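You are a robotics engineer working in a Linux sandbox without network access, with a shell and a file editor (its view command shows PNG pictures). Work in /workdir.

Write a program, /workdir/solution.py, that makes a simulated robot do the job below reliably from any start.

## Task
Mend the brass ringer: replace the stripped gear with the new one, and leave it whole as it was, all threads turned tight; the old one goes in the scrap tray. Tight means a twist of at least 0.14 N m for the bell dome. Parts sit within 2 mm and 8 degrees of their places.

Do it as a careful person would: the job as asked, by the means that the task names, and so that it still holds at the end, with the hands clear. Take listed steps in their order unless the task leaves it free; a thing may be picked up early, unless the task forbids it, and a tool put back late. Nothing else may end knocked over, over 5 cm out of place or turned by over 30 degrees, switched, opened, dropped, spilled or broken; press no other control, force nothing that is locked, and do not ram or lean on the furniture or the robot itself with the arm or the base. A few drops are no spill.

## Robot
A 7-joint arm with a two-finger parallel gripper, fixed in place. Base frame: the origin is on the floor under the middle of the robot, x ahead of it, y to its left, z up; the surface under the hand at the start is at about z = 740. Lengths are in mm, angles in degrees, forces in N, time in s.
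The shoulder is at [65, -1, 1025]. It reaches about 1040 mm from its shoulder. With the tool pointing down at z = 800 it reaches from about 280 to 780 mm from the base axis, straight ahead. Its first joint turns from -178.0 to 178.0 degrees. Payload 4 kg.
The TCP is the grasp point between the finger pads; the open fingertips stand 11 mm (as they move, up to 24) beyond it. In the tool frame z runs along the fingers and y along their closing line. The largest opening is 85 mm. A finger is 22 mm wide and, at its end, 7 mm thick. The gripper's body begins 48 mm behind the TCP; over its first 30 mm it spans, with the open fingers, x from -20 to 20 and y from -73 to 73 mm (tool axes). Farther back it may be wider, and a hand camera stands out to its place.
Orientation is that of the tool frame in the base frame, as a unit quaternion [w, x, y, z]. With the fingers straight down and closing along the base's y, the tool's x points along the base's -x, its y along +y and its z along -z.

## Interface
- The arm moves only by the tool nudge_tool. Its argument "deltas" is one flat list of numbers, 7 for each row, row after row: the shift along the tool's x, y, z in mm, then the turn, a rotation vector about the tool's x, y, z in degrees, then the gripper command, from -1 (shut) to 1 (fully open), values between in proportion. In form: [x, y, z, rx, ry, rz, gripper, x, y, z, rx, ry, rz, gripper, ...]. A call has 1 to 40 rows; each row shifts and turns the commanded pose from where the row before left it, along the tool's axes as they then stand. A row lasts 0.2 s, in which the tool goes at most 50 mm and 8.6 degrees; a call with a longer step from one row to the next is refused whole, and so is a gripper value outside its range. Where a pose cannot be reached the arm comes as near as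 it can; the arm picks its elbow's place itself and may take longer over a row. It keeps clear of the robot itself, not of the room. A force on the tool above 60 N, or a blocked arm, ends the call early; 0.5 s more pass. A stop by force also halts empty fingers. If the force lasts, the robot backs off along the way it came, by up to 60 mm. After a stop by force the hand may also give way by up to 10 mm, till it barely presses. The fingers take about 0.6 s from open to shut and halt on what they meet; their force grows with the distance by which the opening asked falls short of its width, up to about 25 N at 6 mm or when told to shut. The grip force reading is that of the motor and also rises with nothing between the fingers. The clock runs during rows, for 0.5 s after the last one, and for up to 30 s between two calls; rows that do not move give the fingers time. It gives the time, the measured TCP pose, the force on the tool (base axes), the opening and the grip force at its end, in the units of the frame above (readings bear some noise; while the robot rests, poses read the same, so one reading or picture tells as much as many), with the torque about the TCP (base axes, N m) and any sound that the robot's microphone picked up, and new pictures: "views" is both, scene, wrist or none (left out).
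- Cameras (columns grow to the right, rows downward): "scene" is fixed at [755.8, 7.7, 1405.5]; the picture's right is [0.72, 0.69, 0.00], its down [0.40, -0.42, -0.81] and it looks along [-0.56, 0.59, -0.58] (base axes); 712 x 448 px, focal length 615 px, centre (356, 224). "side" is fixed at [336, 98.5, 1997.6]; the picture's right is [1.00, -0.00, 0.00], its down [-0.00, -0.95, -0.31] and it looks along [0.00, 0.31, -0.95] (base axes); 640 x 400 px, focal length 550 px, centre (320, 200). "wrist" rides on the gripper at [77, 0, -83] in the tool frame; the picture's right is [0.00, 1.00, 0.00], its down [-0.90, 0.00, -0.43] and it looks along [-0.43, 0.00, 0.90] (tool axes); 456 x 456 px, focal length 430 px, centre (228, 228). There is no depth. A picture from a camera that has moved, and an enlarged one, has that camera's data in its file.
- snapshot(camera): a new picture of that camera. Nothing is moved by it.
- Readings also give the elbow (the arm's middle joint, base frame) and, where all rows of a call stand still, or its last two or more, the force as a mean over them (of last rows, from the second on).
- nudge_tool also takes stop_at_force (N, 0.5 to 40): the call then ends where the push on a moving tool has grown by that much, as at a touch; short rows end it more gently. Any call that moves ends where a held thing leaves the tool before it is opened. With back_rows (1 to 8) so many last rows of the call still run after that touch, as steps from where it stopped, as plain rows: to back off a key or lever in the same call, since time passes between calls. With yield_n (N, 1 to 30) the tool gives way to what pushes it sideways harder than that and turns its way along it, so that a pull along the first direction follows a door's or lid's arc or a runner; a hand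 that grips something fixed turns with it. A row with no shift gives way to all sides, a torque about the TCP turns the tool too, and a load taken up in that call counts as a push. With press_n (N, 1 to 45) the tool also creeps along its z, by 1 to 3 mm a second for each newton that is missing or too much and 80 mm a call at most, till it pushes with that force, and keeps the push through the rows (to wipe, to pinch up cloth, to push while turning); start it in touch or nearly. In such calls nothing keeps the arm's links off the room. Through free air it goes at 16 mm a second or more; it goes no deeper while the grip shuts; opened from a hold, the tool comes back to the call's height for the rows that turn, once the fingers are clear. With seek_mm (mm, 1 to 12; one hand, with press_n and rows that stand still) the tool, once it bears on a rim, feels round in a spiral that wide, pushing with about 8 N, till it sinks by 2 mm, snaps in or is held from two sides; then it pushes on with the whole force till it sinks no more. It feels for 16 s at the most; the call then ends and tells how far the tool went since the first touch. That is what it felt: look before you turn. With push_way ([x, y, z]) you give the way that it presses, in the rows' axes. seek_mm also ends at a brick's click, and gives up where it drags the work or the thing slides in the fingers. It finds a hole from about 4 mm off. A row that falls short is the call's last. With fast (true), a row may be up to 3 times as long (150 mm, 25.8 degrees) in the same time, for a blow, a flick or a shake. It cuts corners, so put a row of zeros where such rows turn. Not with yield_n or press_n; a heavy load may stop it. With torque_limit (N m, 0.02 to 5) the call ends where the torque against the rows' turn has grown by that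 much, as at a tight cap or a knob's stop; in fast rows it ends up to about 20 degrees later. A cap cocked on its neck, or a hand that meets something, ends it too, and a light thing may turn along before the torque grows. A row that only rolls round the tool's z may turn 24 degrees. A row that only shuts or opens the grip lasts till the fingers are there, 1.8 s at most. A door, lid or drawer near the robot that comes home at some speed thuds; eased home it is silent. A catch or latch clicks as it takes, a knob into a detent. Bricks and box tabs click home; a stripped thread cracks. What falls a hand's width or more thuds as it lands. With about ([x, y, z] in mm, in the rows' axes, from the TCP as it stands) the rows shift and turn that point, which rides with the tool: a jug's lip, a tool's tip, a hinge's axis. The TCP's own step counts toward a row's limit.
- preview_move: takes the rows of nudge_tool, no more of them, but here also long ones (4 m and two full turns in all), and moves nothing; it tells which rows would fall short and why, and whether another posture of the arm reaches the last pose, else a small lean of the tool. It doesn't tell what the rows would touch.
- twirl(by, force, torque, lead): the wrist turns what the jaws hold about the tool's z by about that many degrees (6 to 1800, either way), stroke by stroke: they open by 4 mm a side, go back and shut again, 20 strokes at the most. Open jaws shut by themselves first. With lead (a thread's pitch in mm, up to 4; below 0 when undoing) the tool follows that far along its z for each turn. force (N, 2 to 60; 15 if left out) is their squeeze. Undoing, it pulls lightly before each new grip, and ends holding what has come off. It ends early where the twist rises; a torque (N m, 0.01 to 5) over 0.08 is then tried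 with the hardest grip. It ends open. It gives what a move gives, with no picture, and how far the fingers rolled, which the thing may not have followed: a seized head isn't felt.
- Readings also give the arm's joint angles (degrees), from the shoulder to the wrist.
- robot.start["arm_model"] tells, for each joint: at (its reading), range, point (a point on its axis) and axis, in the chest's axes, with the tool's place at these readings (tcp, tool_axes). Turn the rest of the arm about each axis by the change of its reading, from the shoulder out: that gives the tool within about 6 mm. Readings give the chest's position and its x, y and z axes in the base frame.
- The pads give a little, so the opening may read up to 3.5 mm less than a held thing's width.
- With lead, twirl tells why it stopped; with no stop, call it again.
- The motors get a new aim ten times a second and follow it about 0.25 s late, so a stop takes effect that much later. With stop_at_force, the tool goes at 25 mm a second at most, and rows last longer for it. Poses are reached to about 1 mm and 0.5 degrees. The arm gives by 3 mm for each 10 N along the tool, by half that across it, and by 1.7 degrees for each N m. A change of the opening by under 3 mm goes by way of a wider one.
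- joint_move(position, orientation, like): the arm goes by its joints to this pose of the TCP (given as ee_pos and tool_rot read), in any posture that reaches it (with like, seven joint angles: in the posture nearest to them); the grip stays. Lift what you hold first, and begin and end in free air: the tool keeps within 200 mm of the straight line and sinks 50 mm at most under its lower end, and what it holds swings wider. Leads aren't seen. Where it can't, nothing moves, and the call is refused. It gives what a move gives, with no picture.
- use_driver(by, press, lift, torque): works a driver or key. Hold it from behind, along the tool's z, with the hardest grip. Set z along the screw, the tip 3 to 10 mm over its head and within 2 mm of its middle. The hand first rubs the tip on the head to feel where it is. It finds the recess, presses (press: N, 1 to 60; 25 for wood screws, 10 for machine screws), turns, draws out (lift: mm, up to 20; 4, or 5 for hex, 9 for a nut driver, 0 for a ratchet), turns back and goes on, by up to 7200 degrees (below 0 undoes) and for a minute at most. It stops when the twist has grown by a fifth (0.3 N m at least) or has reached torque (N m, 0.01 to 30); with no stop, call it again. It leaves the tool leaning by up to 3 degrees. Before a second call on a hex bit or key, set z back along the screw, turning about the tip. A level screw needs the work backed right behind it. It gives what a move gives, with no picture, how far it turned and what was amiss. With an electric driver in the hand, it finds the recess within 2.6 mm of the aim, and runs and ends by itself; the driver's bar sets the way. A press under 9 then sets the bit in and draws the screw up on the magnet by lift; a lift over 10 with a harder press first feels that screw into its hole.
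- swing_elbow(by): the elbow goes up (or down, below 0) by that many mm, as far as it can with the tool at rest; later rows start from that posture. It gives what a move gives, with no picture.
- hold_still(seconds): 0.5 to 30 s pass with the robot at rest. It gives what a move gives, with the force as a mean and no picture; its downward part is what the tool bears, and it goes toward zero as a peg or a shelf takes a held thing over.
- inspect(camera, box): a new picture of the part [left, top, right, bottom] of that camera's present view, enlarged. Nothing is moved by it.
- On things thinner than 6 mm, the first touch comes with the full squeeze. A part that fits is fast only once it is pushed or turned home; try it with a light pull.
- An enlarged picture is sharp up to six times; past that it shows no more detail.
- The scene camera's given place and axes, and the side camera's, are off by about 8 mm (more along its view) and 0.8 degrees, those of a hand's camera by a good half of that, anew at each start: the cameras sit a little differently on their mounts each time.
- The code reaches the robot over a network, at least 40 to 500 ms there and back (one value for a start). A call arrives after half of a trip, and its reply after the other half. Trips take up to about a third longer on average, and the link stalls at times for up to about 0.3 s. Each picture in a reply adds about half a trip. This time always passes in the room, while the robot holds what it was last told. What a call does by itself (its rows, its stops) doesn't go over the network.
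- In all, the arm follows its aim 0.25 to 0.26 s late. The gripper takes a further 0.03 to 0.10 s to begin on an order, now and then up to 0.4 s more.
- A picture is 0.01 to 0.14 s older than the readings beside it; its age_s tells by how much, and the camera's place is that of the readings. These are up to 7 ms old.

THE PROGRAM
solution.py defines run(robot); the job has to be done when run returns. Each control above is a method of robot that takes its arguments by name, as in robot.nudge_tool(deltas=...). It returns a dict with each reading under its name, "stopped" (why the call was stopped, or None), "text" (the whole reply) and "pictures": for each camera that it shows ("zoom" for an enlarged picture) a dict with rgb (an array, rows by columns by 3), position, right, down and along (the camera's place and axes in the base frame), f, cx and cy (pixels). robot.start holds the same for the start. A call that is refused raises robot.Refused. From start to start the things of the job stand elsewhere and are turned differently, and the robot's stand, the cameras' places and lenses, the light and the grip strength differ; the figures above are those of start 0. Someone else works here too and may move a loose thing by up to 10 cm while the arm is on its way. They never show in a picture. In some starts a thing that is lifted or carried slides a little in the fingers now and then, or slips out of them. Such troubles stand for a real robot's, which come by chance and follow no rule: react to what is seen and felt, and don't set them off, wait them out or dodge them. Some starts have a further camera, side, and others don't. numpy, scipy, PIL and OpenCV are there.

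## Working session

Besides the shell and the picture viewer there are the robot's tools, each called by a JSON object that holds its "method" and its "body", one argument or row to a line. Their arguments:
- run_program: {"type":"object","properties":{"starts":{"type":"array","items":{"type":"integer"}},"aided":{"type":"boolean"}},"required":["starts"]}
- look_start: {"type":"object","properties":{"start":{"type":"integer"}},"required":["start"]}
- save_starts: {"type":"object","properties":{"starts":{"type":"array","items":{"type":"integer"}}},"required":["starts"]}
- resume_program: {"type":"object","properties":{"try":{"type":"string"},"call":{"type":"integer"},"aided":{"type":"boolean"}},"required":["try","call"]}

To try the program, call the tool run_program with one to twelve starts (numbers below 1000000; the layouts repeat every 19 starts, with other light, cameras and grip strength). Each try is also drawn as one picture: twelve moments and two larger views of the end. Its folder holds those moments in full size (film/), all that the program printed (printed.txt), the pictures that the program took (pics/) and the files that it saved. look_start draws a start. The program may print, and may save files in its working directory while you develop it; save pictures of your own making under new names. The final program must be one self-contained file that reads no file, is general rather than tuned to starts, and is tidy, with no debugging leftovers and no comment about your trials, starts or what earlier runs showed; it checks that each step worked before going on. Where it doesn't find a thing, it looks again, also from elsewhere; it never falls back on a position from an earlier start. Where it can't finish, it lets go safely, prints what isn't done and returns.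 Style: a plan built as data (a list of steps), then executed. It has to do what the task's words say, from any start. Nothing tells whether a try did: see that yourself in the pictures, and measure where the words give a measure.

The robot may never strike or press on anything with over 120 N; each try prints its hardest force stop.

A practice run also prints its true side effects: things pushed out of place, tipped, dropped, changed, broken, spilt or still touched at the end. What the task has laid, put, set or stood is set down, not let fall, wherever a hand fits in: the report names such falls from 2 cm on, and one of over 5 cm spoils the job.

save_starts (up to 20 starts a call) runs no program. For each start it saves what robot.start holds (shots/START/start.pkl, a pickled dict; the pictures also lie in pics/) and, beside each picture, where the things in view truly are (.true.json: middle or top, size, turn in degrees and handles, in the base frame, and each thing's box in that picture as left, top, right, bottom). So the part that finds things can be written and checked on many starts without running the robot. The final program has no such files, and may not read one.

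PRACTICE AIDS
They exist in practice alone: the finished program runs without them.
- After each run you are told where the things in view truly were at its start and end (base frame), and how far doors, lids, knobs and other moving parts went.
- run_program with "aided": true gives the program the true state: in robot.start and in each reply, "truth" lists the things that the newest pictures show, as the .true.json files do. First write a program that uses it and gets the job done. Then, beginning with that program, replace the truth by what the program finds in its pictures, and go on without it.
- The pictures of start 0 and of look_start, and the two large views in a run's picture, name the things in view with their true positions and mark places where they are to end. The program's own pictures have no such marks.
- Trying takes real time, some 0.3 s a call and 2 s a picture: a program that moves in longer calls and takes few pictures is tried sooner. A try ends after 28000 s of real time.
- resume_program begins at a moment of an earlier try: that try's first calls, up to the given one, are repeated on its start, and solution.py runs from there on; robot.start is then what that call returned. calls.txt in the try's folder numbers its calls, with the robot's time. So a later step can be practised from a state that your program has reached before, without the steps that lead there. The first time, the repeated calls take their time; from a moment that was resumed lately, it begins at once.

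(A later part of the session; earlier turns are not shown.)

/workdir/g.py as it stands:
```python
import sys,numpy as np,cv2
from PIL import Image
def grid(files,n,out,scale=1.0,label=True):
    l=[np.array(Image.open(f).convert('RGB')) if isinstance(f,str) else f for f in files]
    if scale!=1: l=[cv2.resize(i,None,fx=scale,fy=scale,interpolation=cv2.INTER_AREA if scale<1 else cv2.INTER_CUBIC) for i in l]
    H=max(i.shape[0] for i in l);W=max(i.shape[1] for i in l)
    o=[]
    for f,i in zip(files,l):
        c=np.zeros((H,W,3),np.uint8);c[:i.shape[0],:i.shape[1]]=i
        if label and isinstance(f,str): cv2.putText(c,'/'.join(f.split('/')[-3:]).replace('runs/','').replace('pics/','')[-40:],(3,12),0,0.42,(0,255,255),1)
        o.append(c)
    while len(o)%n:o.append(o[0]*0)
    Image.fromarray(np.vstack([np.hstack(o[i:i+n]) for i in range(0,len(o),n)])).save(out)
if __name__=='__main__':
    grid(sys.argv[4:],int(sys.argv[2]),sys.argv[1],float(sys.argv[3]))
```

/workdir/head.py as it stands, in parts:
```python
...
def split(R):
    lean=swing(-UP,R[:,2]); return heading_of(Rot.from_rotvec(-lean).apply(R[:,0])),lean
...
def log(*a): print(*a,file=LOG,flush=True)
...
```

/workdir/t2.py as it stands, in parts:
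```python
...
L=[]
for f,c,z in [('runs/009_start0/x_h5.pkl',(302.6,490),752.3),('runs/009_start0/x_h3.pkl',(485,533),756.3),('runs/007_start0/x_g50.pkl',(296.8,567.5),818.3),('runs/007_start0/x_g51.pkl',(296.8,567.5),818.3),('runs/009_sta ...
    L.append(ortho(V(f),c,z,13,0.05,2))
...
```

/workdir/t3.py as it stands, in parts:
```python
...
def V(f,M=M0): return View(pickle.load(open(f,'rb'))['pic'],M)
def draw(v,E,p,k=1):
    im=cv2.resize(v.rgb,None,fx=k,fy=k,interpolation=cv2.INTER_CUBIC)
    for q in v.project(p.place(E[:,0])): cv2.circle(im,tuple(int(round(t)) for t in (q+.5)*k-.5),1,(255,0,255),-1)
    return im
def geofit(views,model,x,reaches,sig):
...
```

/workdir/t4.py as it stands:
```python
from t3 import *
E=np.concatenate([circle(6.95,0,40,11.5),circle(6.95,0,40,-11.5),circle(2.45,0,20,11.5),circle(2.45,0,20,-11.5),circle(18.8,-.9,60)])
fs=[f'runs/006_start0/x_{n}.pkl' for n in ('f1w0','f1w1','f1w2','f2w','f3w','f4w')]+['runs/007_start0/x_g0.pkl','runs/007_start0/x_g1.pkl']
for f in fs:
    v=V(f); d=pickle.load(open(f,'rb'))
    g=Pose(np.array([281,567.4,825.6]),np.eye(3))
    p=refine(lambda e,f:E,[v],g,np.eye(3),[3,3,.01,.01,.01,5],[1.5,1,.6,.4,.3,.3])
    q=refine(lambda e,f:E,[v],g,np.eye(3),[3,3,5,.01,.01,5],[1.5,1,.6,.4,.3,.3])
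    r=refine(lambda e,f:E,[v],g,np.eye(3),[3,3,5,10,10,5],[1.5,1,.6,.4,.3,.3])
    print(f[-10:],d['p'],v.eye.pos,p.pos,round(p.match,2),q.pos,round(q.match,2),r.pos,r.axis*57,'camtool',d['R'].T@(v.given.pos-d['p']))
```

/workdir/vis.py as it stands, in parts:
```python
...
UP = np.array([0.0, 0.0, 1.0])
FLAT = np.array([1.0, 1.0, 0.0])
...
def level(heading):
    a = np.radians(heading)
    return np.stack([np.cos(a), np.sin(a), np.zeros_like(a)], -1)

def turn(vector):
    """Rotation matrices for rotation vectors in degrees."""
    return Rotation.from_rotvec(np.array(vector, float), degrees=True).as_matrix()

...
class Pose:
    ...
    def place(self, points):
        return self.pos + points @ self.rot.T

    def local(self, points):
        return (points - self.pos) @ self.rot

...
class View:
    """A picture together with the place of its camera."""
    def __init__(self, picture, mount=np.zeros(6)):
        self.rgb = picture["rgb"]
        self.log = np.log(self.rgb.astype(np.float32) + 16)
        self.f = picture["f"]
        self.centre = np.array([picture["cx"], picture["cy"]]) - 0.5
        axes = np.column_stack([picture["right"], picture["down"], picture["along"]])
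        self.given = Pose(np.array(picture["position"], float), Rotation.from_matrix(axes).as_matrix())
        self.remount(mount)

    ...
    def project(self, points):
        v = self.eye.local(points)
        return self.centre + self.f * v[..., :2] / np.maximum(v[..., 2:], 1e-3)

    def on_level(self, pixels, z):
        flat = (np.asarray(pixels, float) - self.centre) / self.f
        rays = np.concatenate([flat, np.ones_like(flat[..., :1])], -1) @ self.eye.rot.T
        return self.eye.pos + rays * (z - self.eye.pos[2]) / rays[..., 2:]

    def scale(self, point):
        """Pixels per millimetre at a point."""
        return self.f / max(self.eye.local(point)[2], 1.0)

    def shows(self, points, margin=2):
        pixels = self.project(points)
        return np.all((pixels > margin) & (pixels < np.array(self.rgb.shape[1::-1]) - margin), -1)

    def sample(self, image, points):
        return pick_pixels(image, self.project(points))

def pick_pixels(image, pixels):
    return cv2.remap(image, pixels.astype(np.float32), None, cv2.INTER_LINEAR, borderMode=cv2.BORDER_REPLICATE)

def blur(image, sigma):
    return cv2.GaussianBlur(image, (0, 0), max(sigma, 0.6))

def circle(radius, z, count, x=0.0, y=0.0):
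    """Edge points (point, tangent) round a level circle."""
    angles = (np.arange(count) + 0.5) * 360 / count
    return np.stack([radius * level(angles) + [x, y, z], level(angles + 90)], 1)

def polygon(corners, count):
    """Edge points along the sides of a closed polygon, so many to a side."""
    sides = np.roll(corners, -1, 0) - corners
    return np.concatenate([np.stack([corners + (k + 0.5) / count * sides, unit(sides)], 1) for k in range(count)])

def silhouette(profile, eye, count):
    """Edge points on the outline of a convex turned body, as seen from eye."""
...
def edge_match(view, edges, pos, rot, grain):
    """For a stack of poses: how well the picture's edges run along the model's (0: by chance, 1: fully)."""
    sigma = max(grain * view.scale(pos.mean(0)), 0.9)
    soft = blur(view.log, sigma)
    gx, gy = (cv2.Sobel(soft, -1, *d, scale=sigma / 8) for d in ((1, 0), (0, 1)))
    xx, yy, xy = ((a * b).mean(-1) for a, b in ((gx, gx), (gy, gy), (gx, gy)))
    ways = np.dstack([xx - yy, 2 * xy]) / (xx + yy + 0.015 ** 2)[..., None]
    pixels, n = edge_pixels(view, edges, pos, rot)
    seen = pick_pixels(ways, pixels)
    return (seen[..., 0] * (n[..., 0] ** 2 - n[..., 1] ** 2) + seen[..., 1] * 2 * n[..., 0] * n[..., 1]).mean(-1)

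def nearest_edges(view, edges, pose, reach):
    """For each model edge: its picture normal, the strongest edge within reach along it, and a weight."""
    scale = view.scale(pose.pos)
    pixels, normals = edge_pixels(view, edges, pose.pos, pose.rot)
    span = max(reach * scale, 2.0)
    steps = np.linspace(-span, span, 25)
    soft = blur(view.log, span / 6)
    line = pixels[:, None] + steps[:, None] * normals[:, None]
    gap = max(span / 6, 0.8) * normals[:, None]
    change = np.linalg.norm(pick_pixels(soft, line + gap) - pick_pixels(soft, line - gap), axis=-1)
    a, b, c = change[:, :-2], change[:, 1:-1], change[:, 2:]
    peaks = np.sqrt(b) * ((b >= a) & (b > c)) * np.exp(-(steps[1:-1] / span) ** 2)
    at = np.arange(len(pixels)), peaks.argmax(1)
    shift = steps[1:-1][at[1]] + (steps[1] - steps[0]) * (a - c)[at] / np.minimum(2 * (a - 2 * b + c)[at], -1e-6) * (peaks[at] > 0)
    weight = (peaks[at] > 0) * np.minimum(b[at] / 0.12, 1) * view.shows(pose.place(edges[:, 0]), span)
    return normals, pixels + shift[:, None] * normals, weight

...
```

```bash
cd /workdir && python - <<'E'
import re
s=open('vis.py').read()
s=s.replace('''        self.log = np.log(self.rgb.astype(np.float32) + 16)
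''','''        self.tone = self.rgb.astype(np.float32) + 20
''')
s=s.replace('''    soft = blur(view.log, sigma)
''','''    soft = np.log(blur(view.tone, sigma))
''')
s=s.replace('''    soft = blur(view.log, span / 6)
''','''    soft = blur(view.tone, span / 6)
''')
s=s.replace('''    change = np.linalg.norm(pick_pixels(soft, line + gap) - pick_pixels(soft, line - gap), axis=-1)
''','''    outer, inner = pick_pixels(soft, line + gap), pick_pixels(soft, line - gap)
    change = np.linalg.norm(outer - inner, axis=-1) / outer.mean((1, 2))[:, None]
''')
open('vis.py','w').write(s)
E
python t4.py; cat > t5.py <<'E'
from t3 import *
vs=[V(f) for f in sorted(glob.glob('runs/018_start0/p0[1-7]*.pkl'))]
d=pickle.load(open('runs/013_start0/x_k100.pkl','rb'))
def model(x,v):
    t=np.radians(np.linspace(0,88,16)); R,h,e,H=x[3:7]
    prof=[(R,-H)]+list(zip(R*np.cos(t)**e,-h+h*np.sin(t)**e))
    p=Pose(x[:3],np.eye(3))
    return silhouette(prof,p.local(v.eye.pos),72),p
for f in ['runs/014_start0/x_k2.pkl','runs/014_start0/x_k20s.pkl','runs/015_start0/x_k22s.pkl']:
    print(pickle.load(open(f,'rb'))['truth'][0])
x=geofit(vs,model,[280.8,567.5,837.5,28,16,1,23],[3,2,1.5,1,1],[3,3,3,3,10,1,.3])
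ims=[draw(v,*model(x,v)) for v in vs]
x0=x.copy()
v=V('runs/014_start0/x_k20s.pkl',np.zeros(6))
D=[t for t in pickle.load(open('runs/014_start0/x_k20s.pkl','rb'))['truth'] if t['name']=='bell dome'][0]['centre']; print(D)
ys,xs=np.nonzero((v.rgb[...,0].astype(int)-v.rgb[...,2]>90)); c=v.on_level([xs.mean(),ys.mean()],826)
x[:3]=c+[0,0,11.5]
x=geofit([v],model,x,[4,3,2,1.5,1,.6,.4],[5,5,5,.01,10,1,3])
ims.append(draw(v,*model(x,v))[:,150:606])
v=V('runs/013_start0/x_k100.pkl'); x[:3]=d['p']+[0,0,0.8]; print(d['p'])
x=geofit([v],model,x,[4,3,2,1.5,1,.6,.4],[5,5,5,.01,.01,.01,.01])
ims.append(draw(v,*model(x,v)))
grid(ims[3:],3,'v/a.png')
E
python t5.py
```

```text
x_f1w0.pkl [283.  566.4 869.5] [267.91 485.61 956.24] [281.14 567.36 825.6 ] 0.91 [281.15 567.38 825.57] 0.91 [281.16 567.41 825.53] [ 0.24 -0.27 57.  ] camtool [ 77.18  -0.99 -83.5 ]
x_f1w1.pkl [279.8 566.9 868.7] [198.7  568.57 955.53] [280.7  567.24 825.6 ] 0.85 [280.65 567.24 825.67] 0.85 [280.45 567.25 826.05] [ 0.51 -0.12 57.  ] camtool [ 75.93  -0.28 -83.75]
x_f1w2.pkl [279.8 568.2 869.7] [281.94 649.7  956.65] [281.01 567.19 825.6 ] 0.83 [280.84 566.44 824.16] 0.95 [280.83 566.38 823.98] [-0.    0.9  56.99] camtool [ 76.85   0.75 -83.37]
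/x_f2w.pkl [309.  620.  869.8] [267.51 549.64 956.63] [281.42 567.65 825.6 ] 0.91 [281.43 567.9  824.75] 0.88 [281.57 567.74 825.31] [ 0.19  0.37 57.  ] camtool [ 76.53  -0.94 -83.73]
/x_f3w.pkl [254.3 568.8 860. ] [140.95 570.26 894.21] [280.61 567.46 825.6 ] 0.78 [280.33 567.47 825.73] 0.78 [280.39 567.46 825.7 ] [-0.03  0.08 57.  ] camtool [ 75.87  -0.2  -83.23]
/x_f4w.pkl [267.6 546.4 860.4] [209.73 448.23 894.37] [281.19 567.58 825.6 ] 0.84 [280.87 567.04 825.89] 0.84 [281.05 567.31 825.77] [ 0.21 -0.42 57.  ] camtool [ 76.23  -0.99 -83.6 ]
0/x_g0.pkl [280.  567.5 870.6] [362.3  565.44 957.44] [281.09 567.85 825.6 ] 0.88 [281.15 567.85 825.69] 0.88 [281.4  567.85 826.14] [-0.67  0.05 57.  ] camtool [ 77.47   0.25 -83.45]
0/x_g1.pkl [279.8 568.5 838.6] [362.48 565.5  925.64] [281.13 568.24 825.6 ] 0.84 [281.1  568.24 825.56] 0.84 [281.26 568.25 825.77] [-0.32  0.37 57.  ] camtool [ 77.7    0.53 -83.8 ]
{'name': 'new gear', 'centre': [295.0, 568.0, 812.0], 'size': [17.0, 16.0, 12.0], 'yaw': 142.0, 'tilt': 0, 'foot_top_z': [806.0, 818.0]}
{'name': 'new gear', 'centre': [295.0, 568.0, 812.0], 'size': [17.0, 16.0, 12.0], 'yaw': 142.0, 'tilt': 0, 'foot_top_z': [806.0, 818.0]}
{'name': 'bell striker', 'centre': [280.0, 568.0, 818.0], 'size': [38.0, 38.0, 14.0], 'yaw': 1.0, 'tilt': 0, 'foot_top_z': [811.0, 825.0]}
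3 [281.06 567.39 840.1   27.91  17.17   1.03  25.31] 0.161
2 [281.06 567.41 839.38  27.94  16.59   0.99  24.49] 0.153
1.5 [281.05 567.43 838.9   27.94  16.12   0.96  23.88] 0.148
1 [281.06 567.43 838.3   27.96  15.85   0.91  23.25] 0.147
1 [281.05 567.43 838.39  27.95  15.87   0.91  23.34] 0.149
[280.0, 568.0, 828.0]
4 [290.82 577.93 835.24  27.94  17.28   0.39  17.28] 0.467
3 [296.3  570.5  843.92  27.95  15.88   0.52  17.89] 0.242
2 [295.87 571.03 845.15  27.95  15.4    0.69  19.52] 0.189
1.5 [302.12 563.36 853.58  27.95  19.66   0.67  19.66] 0.162
1 [305.06 559.71 858.14  27.95  20.06   0.75  20.06] 0.073
0.6 [303.92 561.07 858.69  27.95  19.82   0.93  21.79] 0.034
0.4 [305.05 559.67 861.76  27.95  20.63   1.07  23.37] 0.027
[280.5 567.8 840.9]
4 [281.93 567.4  840.26  27.94  20.63   0.74  23.37] 0.139
3 [280.89 567.35 842.32  27.95  20.63   0.82  23.37] 0.148
2 [281.32 567.34 841.14  27.95  20.63   0.75  23.37] 0.165
1.5 [280.91 567.37 842.01  27.95  20.63   0.79  23.37] 0.151
1 [281.   567.34 841.78  27.95  20.63   0.77  23.37] 0.154
0.6 [281.22 567.31 841.29  27.95  20.63   0.74  23.37] 0.087
0.4 [281.27 567.31 841.17  27.95  20.63   0.74  23.37] 0.064/workdir/t5.py:6: RuntimeWarning: divide by zero encountered in power
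  prof=[(R,-H)]+list(zip(R*np.cos(t)**e,-h+h*np.sin(t)**e))
/workdir/vis.py:16: RuntimeWarning: invalid value encountered in divide
  return v / np.maximum(np.linalg.norm(v, axis=-1, keepdims=True), 1e-9)
```

View /workdir/v/a.png

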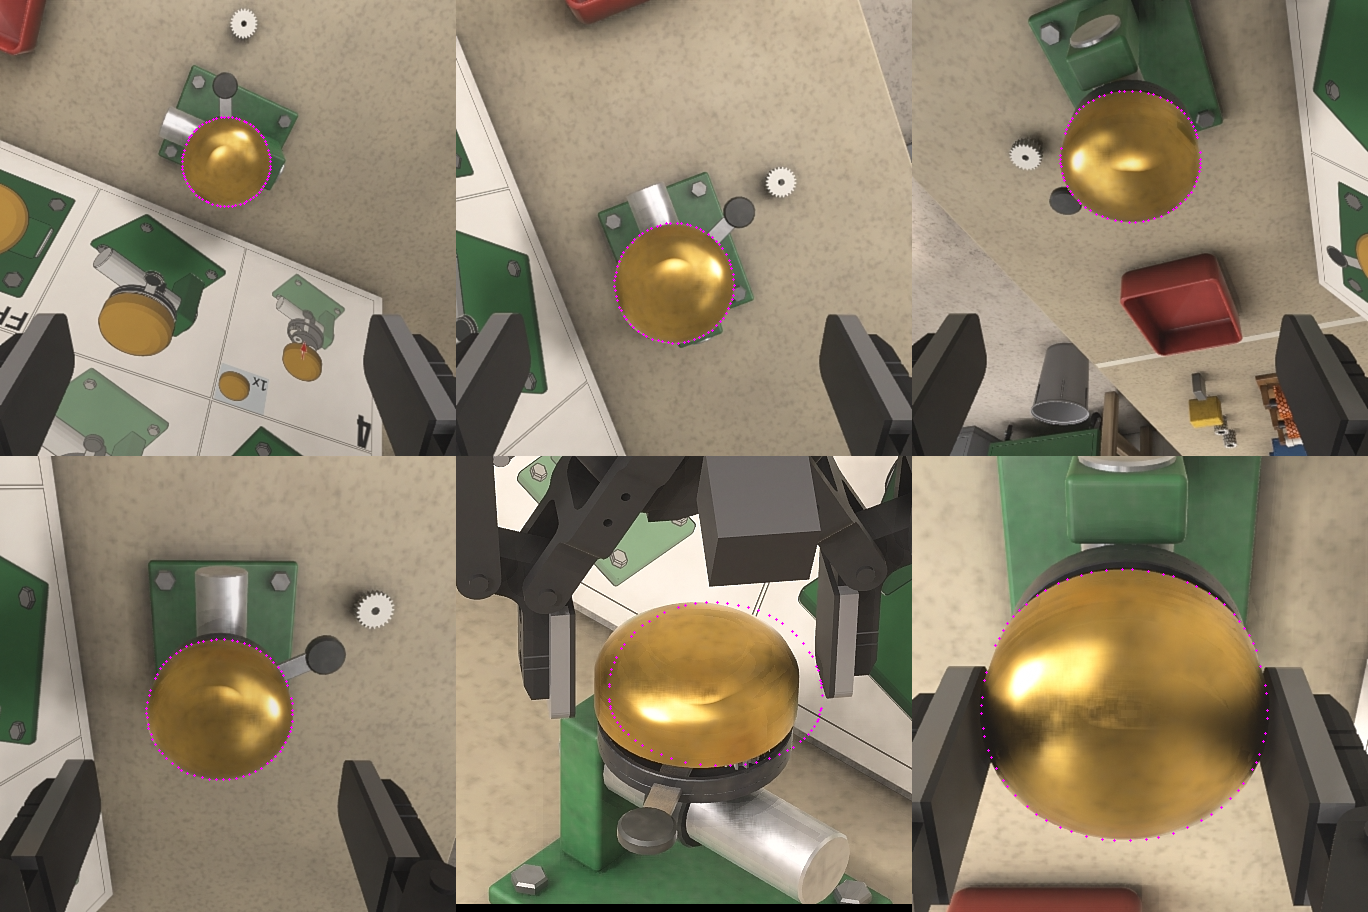

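```bash
cd /workdir && cat > t5.py <<'E'
from t3 import *
def model(x,v):
    t=np.radians(np.linspace(0.1,88,16)); R,h,e,H=x[3:7]
    prof=[(R,-H)]+list(zip(R*np.cos(t)**e,-h+h*np.sin(t)**e))
    p=Pose(x[:3],np.eye(3))
    return silhouette(prof,p.local(v.eye.pos),72),p
v=V('runs/014_start0/x_k20s.pkl',np.zeros(6))
c=v.on_level([150+240,230],828)
x=geofit([v],model,[*(c+[0,0,11.5]),28,13,.8,23],[2,1.5,1,.6,.4],[5,5,5,.01,10,1,.01])
ims=[draw(v,*model(x,v))[:,150:606]]; sh=x[3:].copy()
vs=[V(f) for f in sorted(glob.glob('runs/018_start0/p0[1-7]*.pkl'))]
x=geofit(vs,model,[281,567.5,837.5,*sh],[2,1.5,1,1],[3,3,3,3,.01,.01,.01])
v=V('runs/013_start0/x_k100.pkl'); x[:3]=[281,567.5,841.5]
x=geofit([v],model,x,[2,1.5,1,.6,.4],[5,5,5,.01,.01,.01,.01])
ims.append(draw(v,*model(x,v)))
# plate and knob
for s in (0,4,7):
    ds=[pickle.load(open(f,'rb')) for f in sorted(glob.glob(f'runs/018_start{s}/p0*survey*.pkl'))]
    T=[t for t in ds[0]['truth'] if t['name']=='bell dome'][0]; D=np.array(T['centre'])
    M=cal0([V0(d['pic']) for d in ds],D,740); vs=[View(d['pic'],M) for d in ds]; print(M,T)
    xd=geofit(vs,model,[*(D+[0,0,11.5]),*sh],[2,1],[3,3,3,.01,.01,.01,.01])
    def m2(x,v):
        c=np.array([[x[1],x[3],x[5]],[x[2],x[3],x[5]],[x[2],x[4],x[5]],[x[1],x[4],x[5]]])
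        E=np.concatenate([polygon(c,30),circle(x[6],x[9],30,x[7],x[8])]); p=Pose(xd[:3]*FLAT+UP*(740+M[6]),turn(UP*x[0]))
        return E,p
    x=geofit(vs,m2,[T['yaw'],-46,44,-42,33,6,8,20,-43,70],[4,3,2,1.5,1],5)
    ims+=[draw(v,*m2(x,v)) for v in vs[4:6]]
grid(ims[:6],3,'v/a.png')
E
python t5.py
```

```text
2 [281.28 580.78 829.65  28.     9.52   0.88  23.  ] 0.392
1.5 [276.19 586.8  823.8   28.    10.11   0.64  23.  ] 0.153
1 [271.42 592.48 817.52  28.     9.36   0.53  23.  ] 0.103
0.6 [269.09 595.28 814.42  28.     9.75   0.46  23.  ] 0.081
0.4 [267.32 597.37 812.1   28.    11.62   0.37  23.  ] 0.052
2 [281.1  567.5  837.09  27.7   11.63   0.44  23.  ] 0.27
1.5 [281.1  567.49 837.26  27.74  11.63   0.64  23.  ] 0.216
1 [281.04 567.58 837.49  27.79  11.63   1.08  23.  ] 0.189
1 [281.04 567.52 837.19  27.74  11.63   1.11  22.99] 0.17
2 [281.46 567.46 839.96  27.74  11.63   1.1   22.99] 0.08
1.5 [281.79 567.36 839.15  27.74  11.63   1.01  22.99] 0.095
1 [281.83 567.32 839.02  27.74  11.63   0.98  22.99] 0.078
0.6 [281.93 567.29 838.81  27.74  11.63   0.94  22.99] 0.079
0.4 [282.06 567.29 838.53  27.74  11.63   0.91  22.99] 0.055
[ 1.97 -3.12 -5.07 -0.17  0.11 -0.2   0.65] {'name': 'bell dome', 'centre': [280.0, 568.0, 826.0], 'size': [56.0, 56.0, 23.0], 'yaw': 0.0, 'tilt': 0, 'foot_top_z': [814.0, 837.0]}
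2 [280.9  567.66 837.64  27.72  11.62   0.5   23.  ] 0.292
1 [281.02 567.57 837.69  27.77  11.62   0.56  23.  ] 0.186
4 [  0.22 -45.1   45.04 -42.47  35.83   5.     7.86  19.39 -41.75  68.72] 0.286
3 [  0.2  -44.99  45.03 -42.76  36.18   5.15   7.98  19.39 -41.77  68.48] 0.193
2 [  0.13 -44.98  45.04 -42.91  36.2    5.22   7.97  19.44 -41.74  68.53] 0.158
1.5 [  0.12 -44.97  45.03 -43.    36.21   5.14   7.97  19.45 -41.72  68.64] 0.143
1 [  0.1  -44.96  45.04 -43.1   36.21   5.14   7.96  19.47 -41.7   68.67] 0.13
[ 7.09  7.14  5.39 -0.38  0.07  0.    0.3 ] {'name': 'bell dome', 'centre': [368.0, -330.0, 826.0], 'size': [56.0, 56.0, 23.0], 'yaw': -90.0, 'tilt': 0, 'foot_top_z': [814.0, 837.0]}
2 [ 367.55 -329.62  836.35   27.88   11.62    0.75   23.  ] 0.269
1 [ 367.31 -329.57  836.44   27.86   11.62    1.     23.  ] 0.146
4 [-89.92 -45.22  44.05 -41.78  35.6    4.74   7.96  19.66 -41.84  69.02] 0.393
3 [-89.86 -45.11  43.88 -41.99  36.31   4.95   8.03  19.6  -41.85  68.89] 0.204
2 [-89.81 -45.06  43.71 -41.99  36.37   5.12   8.01  19.56 -41.86  68.9 ] 0.158
1.5 [-89.82 -45.03  43.66 -41.96  36.38   5.2    8.    19.56 -41.85  68.9 ] 0.128
1 [-89.82 -45.01  43.64 -41.97  36.41   5.27   7.98  19.56 -41.85  68.94] 0.124
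[ 0.4  -0.89  1.08 -0.19  0.04 -0.03  0.44] {'name': 'bell dome', 'centre': [529.0, 133.0, 826.0], 'size': [56.0, 56.0, 23.0], 'yaw': -45.0, 'tilt': 0, 'foot_top_z': [814.0, 837.0]}
2 [528.54 133.72 836.43  27.81  11.62   0.47  23.  ] 0.358
1 [528.42 133.88 836.25  27.79  11.62   0.54  23.  ] 0.153
4 [-44.85 -45.31  44.98 -42.22  35.79   4.49   7.94  19.4  -41.79  68.27] 0.339
3 [-44.89 -45.19  44.94 -42.31  36.15   4.57   8.05  19.26 -41.8   67.91] 0.2
2 [-44.9  -45.19  44.9  -42.47  36.15   4.75   8.05  19.24 -41.82  67.91] 0.158
1.5 [-44.88 -45.21  44.89 -42.57  36.14   4.86   8.05  19.2  -41.83  67.97] 0.136
1 [-44.9  -45.21  44.87 -42.63  36.13   4.82   8.03  19.17 -41.83  68.05] 0.124
```

View /workdir/v/a.png

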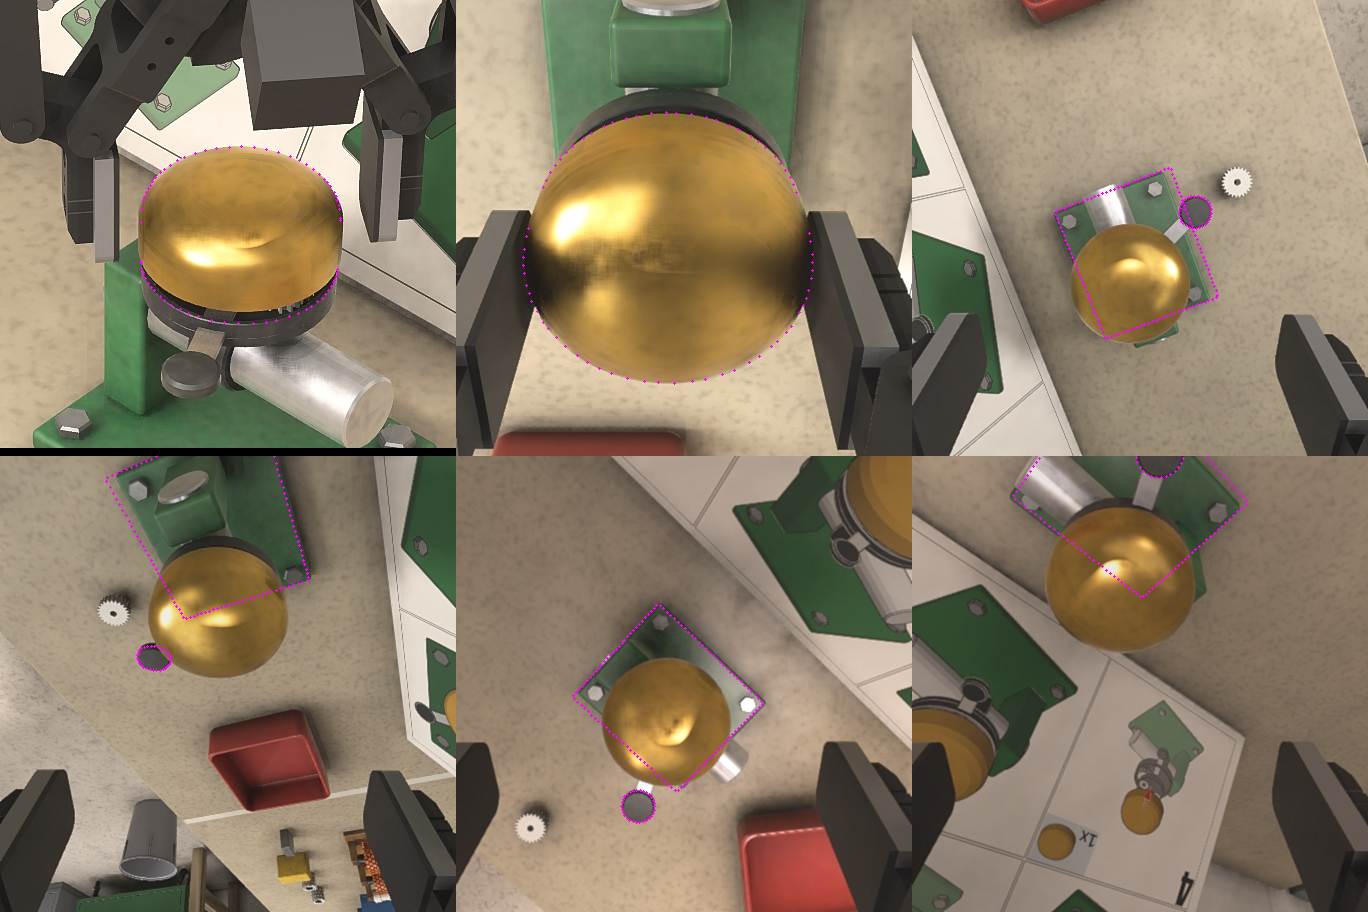

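```bash
cd /workdir && cat > t6.py <<'E'
from t3 import *
import io,contextlib
def q(*a):
    with contextlib.redirect_stdout(io.StringIO()) as o: x=geofit(*a)
    print(o.getvalue().split('\n')[-2]); return x
def model(x,v):
    t=np.radians(np.linspace(0.1,88,16)); R,h,e,H=x[3:7]
    prof=[(R,-H)]+list(zip(R*np.cos(t)**e,-h+h*np.sin(t)**e))
    p=Pose(x[:3],np.eye(3))
    return silhouette(prof,p.local(v.eye.pos),72),p
MS={}
for s in (0,1,4,5,7,17):
    ds=[pickle.load(open(f,'rb')) for f in sorted(glob.glob(f'runs/018_start{s}/p0*survey*.pkl')+glob.glob(f'runs/018_start{s}/p07*'))]
    T=[t for t in ds[0]['truth'] if t['name']=='bell dome'][0]; D=np.array(T['centre'])
    M=MS[s]=cal0([V0(d['pic']) for d in ds[:6]],D,740); vs=[View(d['pic'],M) for d in ds]
    print(s,M[6]); xd=q(vs,model,[*(D+[0,0,11.5]),28,14,1,23],[2,1.5,1,1,1,1],[3,3,3,1,10,.001,.001])
pickle.dump(MS,open('v/MS.pkl','wb'))
v=V('runs/014_start0/x_k20s.pkl',np.zeros(6))
z=828; 
for k in range(5):
    c=v.on_level([150+240.5,247],z); z+= (3.64/v.scale(c)-1)*-500
x=q([v],model,[*(c+[0,0,23]),28,13,1,23],[1,.7,.6,.4],[1,1,1,.01,10,.001,.001]); ims=[draw(v,*model(x,v))[:,150:606]]
x=q([v],model,x,[.6,.4,.4],[1,1,1,.01,10,1,1]);ims+=[draw(v,*model(x,v))[:,150:606]]
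def teeth(tip,root,a,b):
    c=[r*level(15.*k+d) for k in range(24) for r,d in ((root,-b),(tip,-a),(tip,a),(root,b))]
    return polygon(np.array(c),1)
def mg(x,v): return np.concatenate([teeth(*x[4:8]),circle(x[8],0,32)]),Pose(x[:3],turn(UP*x[3]))
for f,c in [('runs/009_start0/x_h5.pkl',(303.0,489.3,752.6)),('runs/009_start0/x_h3.pkl',(486.05,533.3,756.6))]:
    v=V(f); sp=max(range(15),key=lambda s:edge_match(v,teeth(9.4,8.15,1.7,4.7),np.array([c]),turn(UP*s),.15)[0])
    x=q([v],mg,[*c,sp,9.4,8.15,1.7,4.7,2.15],[.5,.4,.3,.2,.2],[1,1,.001,5,1,1,3,3,1]); ims.append(draw(v,*mg(x,v)))
vs=[V(f'runs/007_start0/x_g5{k}.pkl') for k in range(3)]+[V('runs/009_start0/x_h4.pkl')]
def mc(x,v): return np.concatenate([circle(x[3],0,90),circle(x[4],0,90),circle(x[5],x[6],30),circle(x[7],x[8],20),circle(x[9],x[10],20,x[11],x[12])]),Pose(x[:3],np.eye(3))
x=q(vs,mc,[281,567.5,811.4,26.7,25.1,4.3,0,1.53,21.7,.95,6,16,0],[1,.7,.5,.4,.3],[1]*13)
ims+=[draw(v,*mc(x,v)) for v in vs]
grid(ims,4,'v/a.png',0.9)
E
python t6.py
```

```text
0 0.65294299279756
1 [281.02 567.48 838.12  27.92  14.3    1.    23.  ] 0.154
1 0.5649460292720224
1 [329.51 468.29 837.83  28.18  14.39   1.    23.  ] 0.161
4 0.29889231875901606
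1 [ 367.24 -329.56  837.06   27.9    12.76    1.     23.  ] 0.144
5 0.2518910562834566
1 [329.22 418.26 837.8   28.05  14.03   1.    23.  ] 0.144
7 0.43970141707305554
1 [528.2  133.93 836.28  27.88  13.01   1.    23.  ] 0.167
17 0.9435719175852095
1 [ 522.39 -422.21  837.75   27.72   13.06    1.     23.  ] 0.167
0.4 [ 423.29  408.98 1012.01   28.     11.86    1.     23.  ] 0.013
0.4 [ 423.02  409.14 1011.92   28.     10.2     1.27   23.15] 0.016
0.2 [303.02 489.15 752.6    5.43   9.45   8.14   1.54   4.57   2.15] 0.007
0.2 [486.05 533.5  756.6    8.2    9.49   8.18   1.64   4.65   2.13] 0.013
0.3 [281.11 567.42 811.44  26.8   25.05   4.4   -0.04   1.51  21.85   0.97   6.91  15.54   0.1 ] 0.023
```

View /workdir/v/a.png

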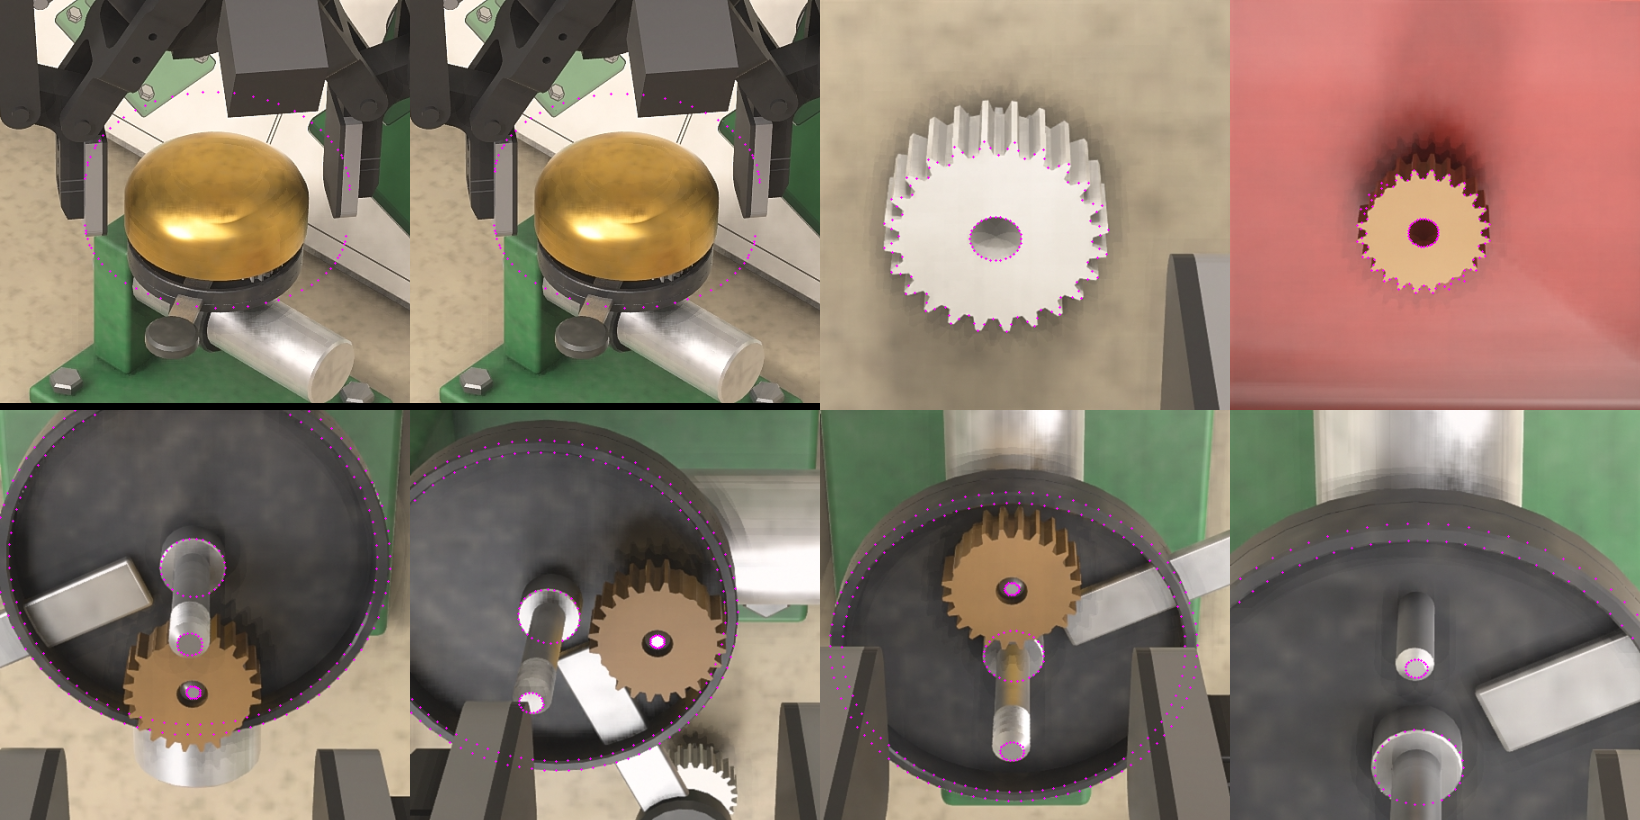

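```bash
cd /workdir && cat > t7.py <<'E'
from t3 import *
MS=pickle.load(open('v/MS.pkl','rb'))
def survey(s):
    ds=[pickle.load(open(f,'rb')) for f in sorted(glob.glob(f'runs/018_start{s}/p0*survey*.pkl'))]
    T=[t for t in ds[0]['truth'] if t['name']=='bell dome'][0]
    return [View(d['pic'],MS[s]) for d in ds],np.array(T['centre'])*FLAT+UP*(740+MS[s][6]),T['yaw']
def level_grid(centre,half,step):
    t=np.arange(-half,half+step/2,step); x,y=np.meshgrid(t,t); return centre+np.dstack([x,y,0*x])
def bare_table(views,centre):
    G=level_grid(centre,300,1.0); L=[]
    for v in views:
        g=np.log(v.sample(v.tone,G).mean(-1)); b=blur(g,1.0)-blur(g,3.0)
        L.append((b*v.shows(G),blur(b*b,5),cv2.dilate(abs(b),np.ones((7,7))),cv2.erode(v.shows(G).astype(np.uint8),np.ones((11,11)))))
    best=np.zeros(G.shape[:2])
    for (a,aa,pa,sa),(b,bb,pb,sb) in itertools.combinations(L,2):
        best=np.maximum(best,blur(a*b,5)/np.sqrt(aa*bb+1e-12)*(np.maximum(pa,pb)<.05)*sa*sb)
    return G,best
if __name__=='__main__':
  ims=[]
  for s in (0,1,4,5,7,17):
    vs,c,psi=survey(s); G,b=bare_table(vs,c)
    st=np.array([np.where(v.shows(G)[...,None],v.sample(v.rgb,G),np.nan) for v in vs]); im=np.nan_to_num(np.nanmedian(st,0)).astype(np.uint8)
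    im[...,2]=np.where(b>.6,255,im[...,2]); im[...,1]=np.where(b>.75,255,im[...,1]); ims.append(im[::-1])
  grid(ims,3,'v/a.png',0.85)
E
python t7.py 2>&1 | tail -3
```

```text
/workdir/t7.py:22: RuntimeWarning: All-NaN slice encountered
  st=np.array([np.where(v.shows(G)[...,None],v.sample(v.rgb,G),np.nan) for v in vs]); im=np.nan_to_num(np.nanmedian(st,0)).astype(np.uint8)
```

View /workdir/v/a.png

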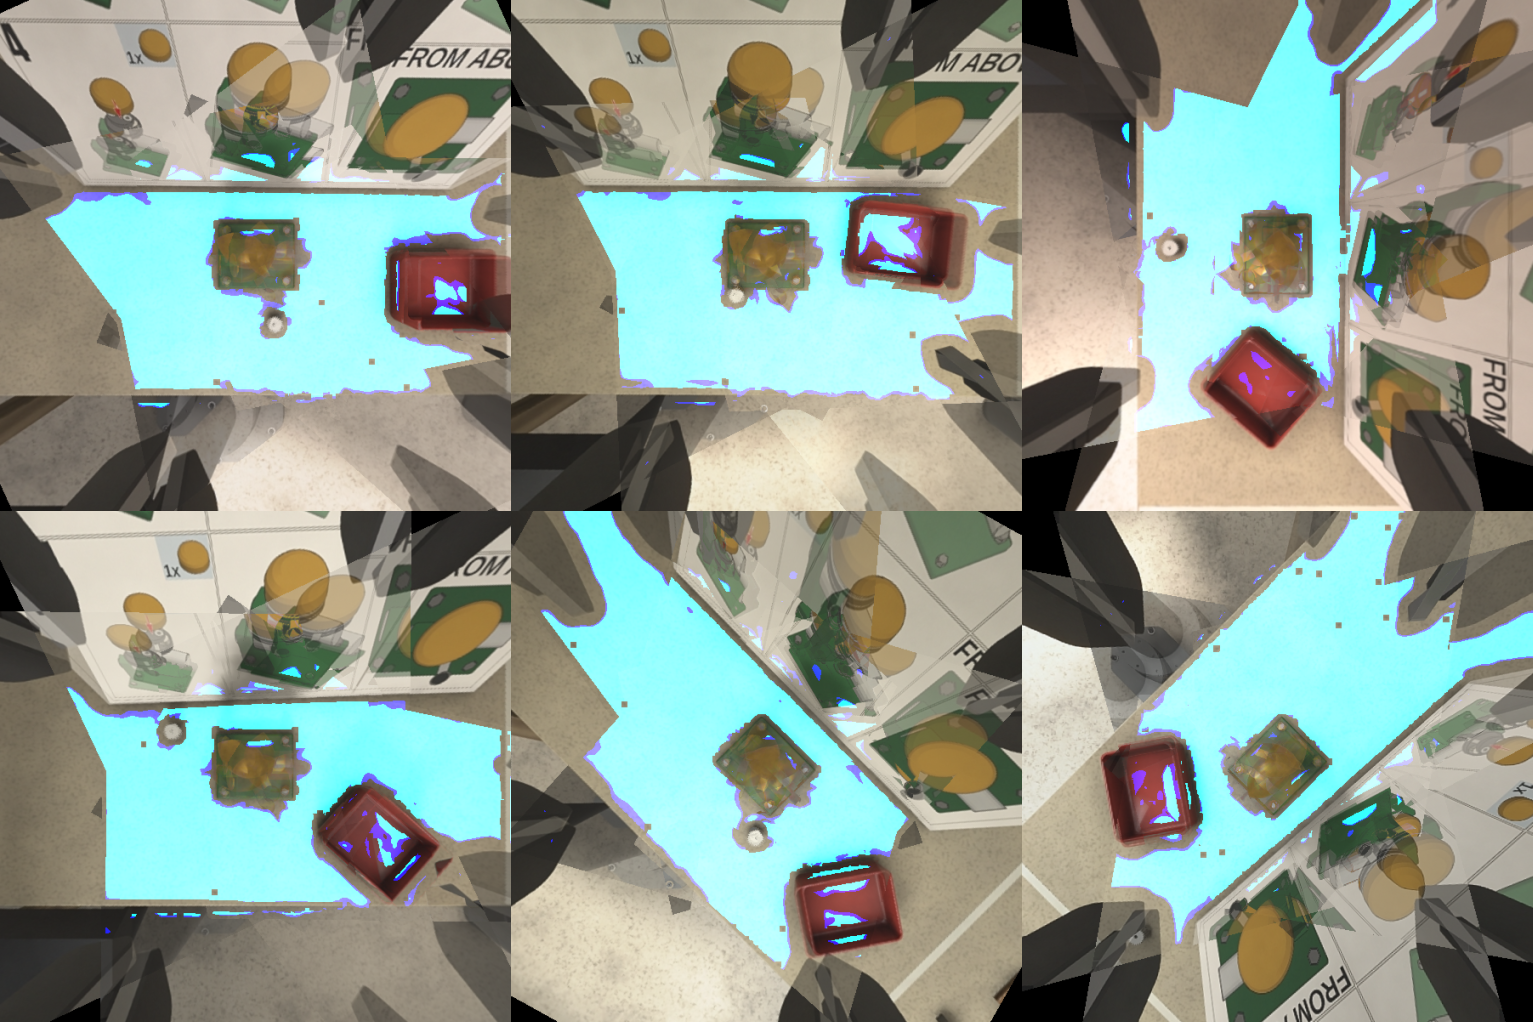

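```bash
cd /workdir && cat > t8.py <<'E'
from t7 import *
def wire(v,p,k=2):
    im=cv2.resize(v.rgb,None,fx=k,fy=k,interpolation=cv2.INTER_CUBIC)
    def line(P,col=(255,0,255)): cv2.polylines(im,[np.int32((v.project(p.place(np.array(P,float)))+.5)*k)],True,col,1)
    def box(x0,x1,y0,y1,z0,z1):
        for z in (z0,z1): line([(x0,y0,z),(x1,y0,z),(x1,y1,z),(x0,y1,z)])
        for x in (x0,x1):
            for y in (y0,y1): line([(x,y,z0),(x,y,z1)])
    box(-45,45,-42,36,0,5); box(-45,-27,-15,15,5,63)
    for x in (-46,46): line([(x,11*np.cos(a),47+11*np.sin(a)) for a in np.linspace(0,6.28,30)],(0,255,255))
    for z in (61,71): line(circle(27,z,40)[:,0],(0,255,255))
    for x in (-36,36):
        for y in (-33,27): line(circle(4.5,8.5,12,x,y)[:,0],(255,255,0))
    return im
vs,c,psi=survey(0); c[:2]=281.05,567.45; p=Pose(c,turn(UP*psi))
L=[wire(vs[4],p)[250:800,200:750],wire(vs[5],p)[0:550,200:750],wire(V('runs/006_start0/x_f0w.pkl'),p)[300:850,0:550]]
v=V('runs/014_start0/x_k20s.pkl',np.zeros(6)); 
q=Pose(v.on_level([150+240.5,247],816.5)-UP*76,np.eye(3)); L.append(wire(v,q,1)[:,100:650])
vs1,c1,psi1=survey(1)
def tray(x,v):
    a,b,r=x[4:7]; cs=np.concatenate([np.array([sx*(a-r),sy*(b-r),0])+r*level(h+np.array([0,30,60,90.])) for sx,sy,h in ((1,1,0),(-1,1,90),(-1,-1,180),(1,-1,270))])
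    a,b,r=x[4:7]-x[7]; c2=np.concatenate([np.array([sx*(a-r),sy*(b-r),0])+r*level(h+np.array([0,30,60,90.])) for sx,sy,h in ((1,1,0),(-1,1,90),(-1,-1,180),(1,-1,270))])
    return np.concatenate([polygon(cs,5),polygon(c2,5)]),Pose(x[:3],turn(UP*x[3]))
x=geofit([vs1[i] for i in (0,1,3,4,5)],tray,[475,483,768.5,-6,49,39,9,3.5],[3,2,1.5,1,1],3)
L+=[draw(vs1[0],*tray(x,0),2)[350:900,150:700],draw(vs1[4],*tray(x,0),2)[:550,:550]]
grid(L,3,'v/a.png')
E
python t8.py 2>&1 | tail -3
```

```text
1.5 [475.17 482.74 768.29  -6.26  49.59  38.61   7.68   1.65] 0.18
1 [475.23 482.71 768.17  -6.32  49.65  38.69   7.44   1.82] 0.149
1 [475.17 482.53 768.17  -6.19  49.68  39.01   7.83   1.89] 0.132
```

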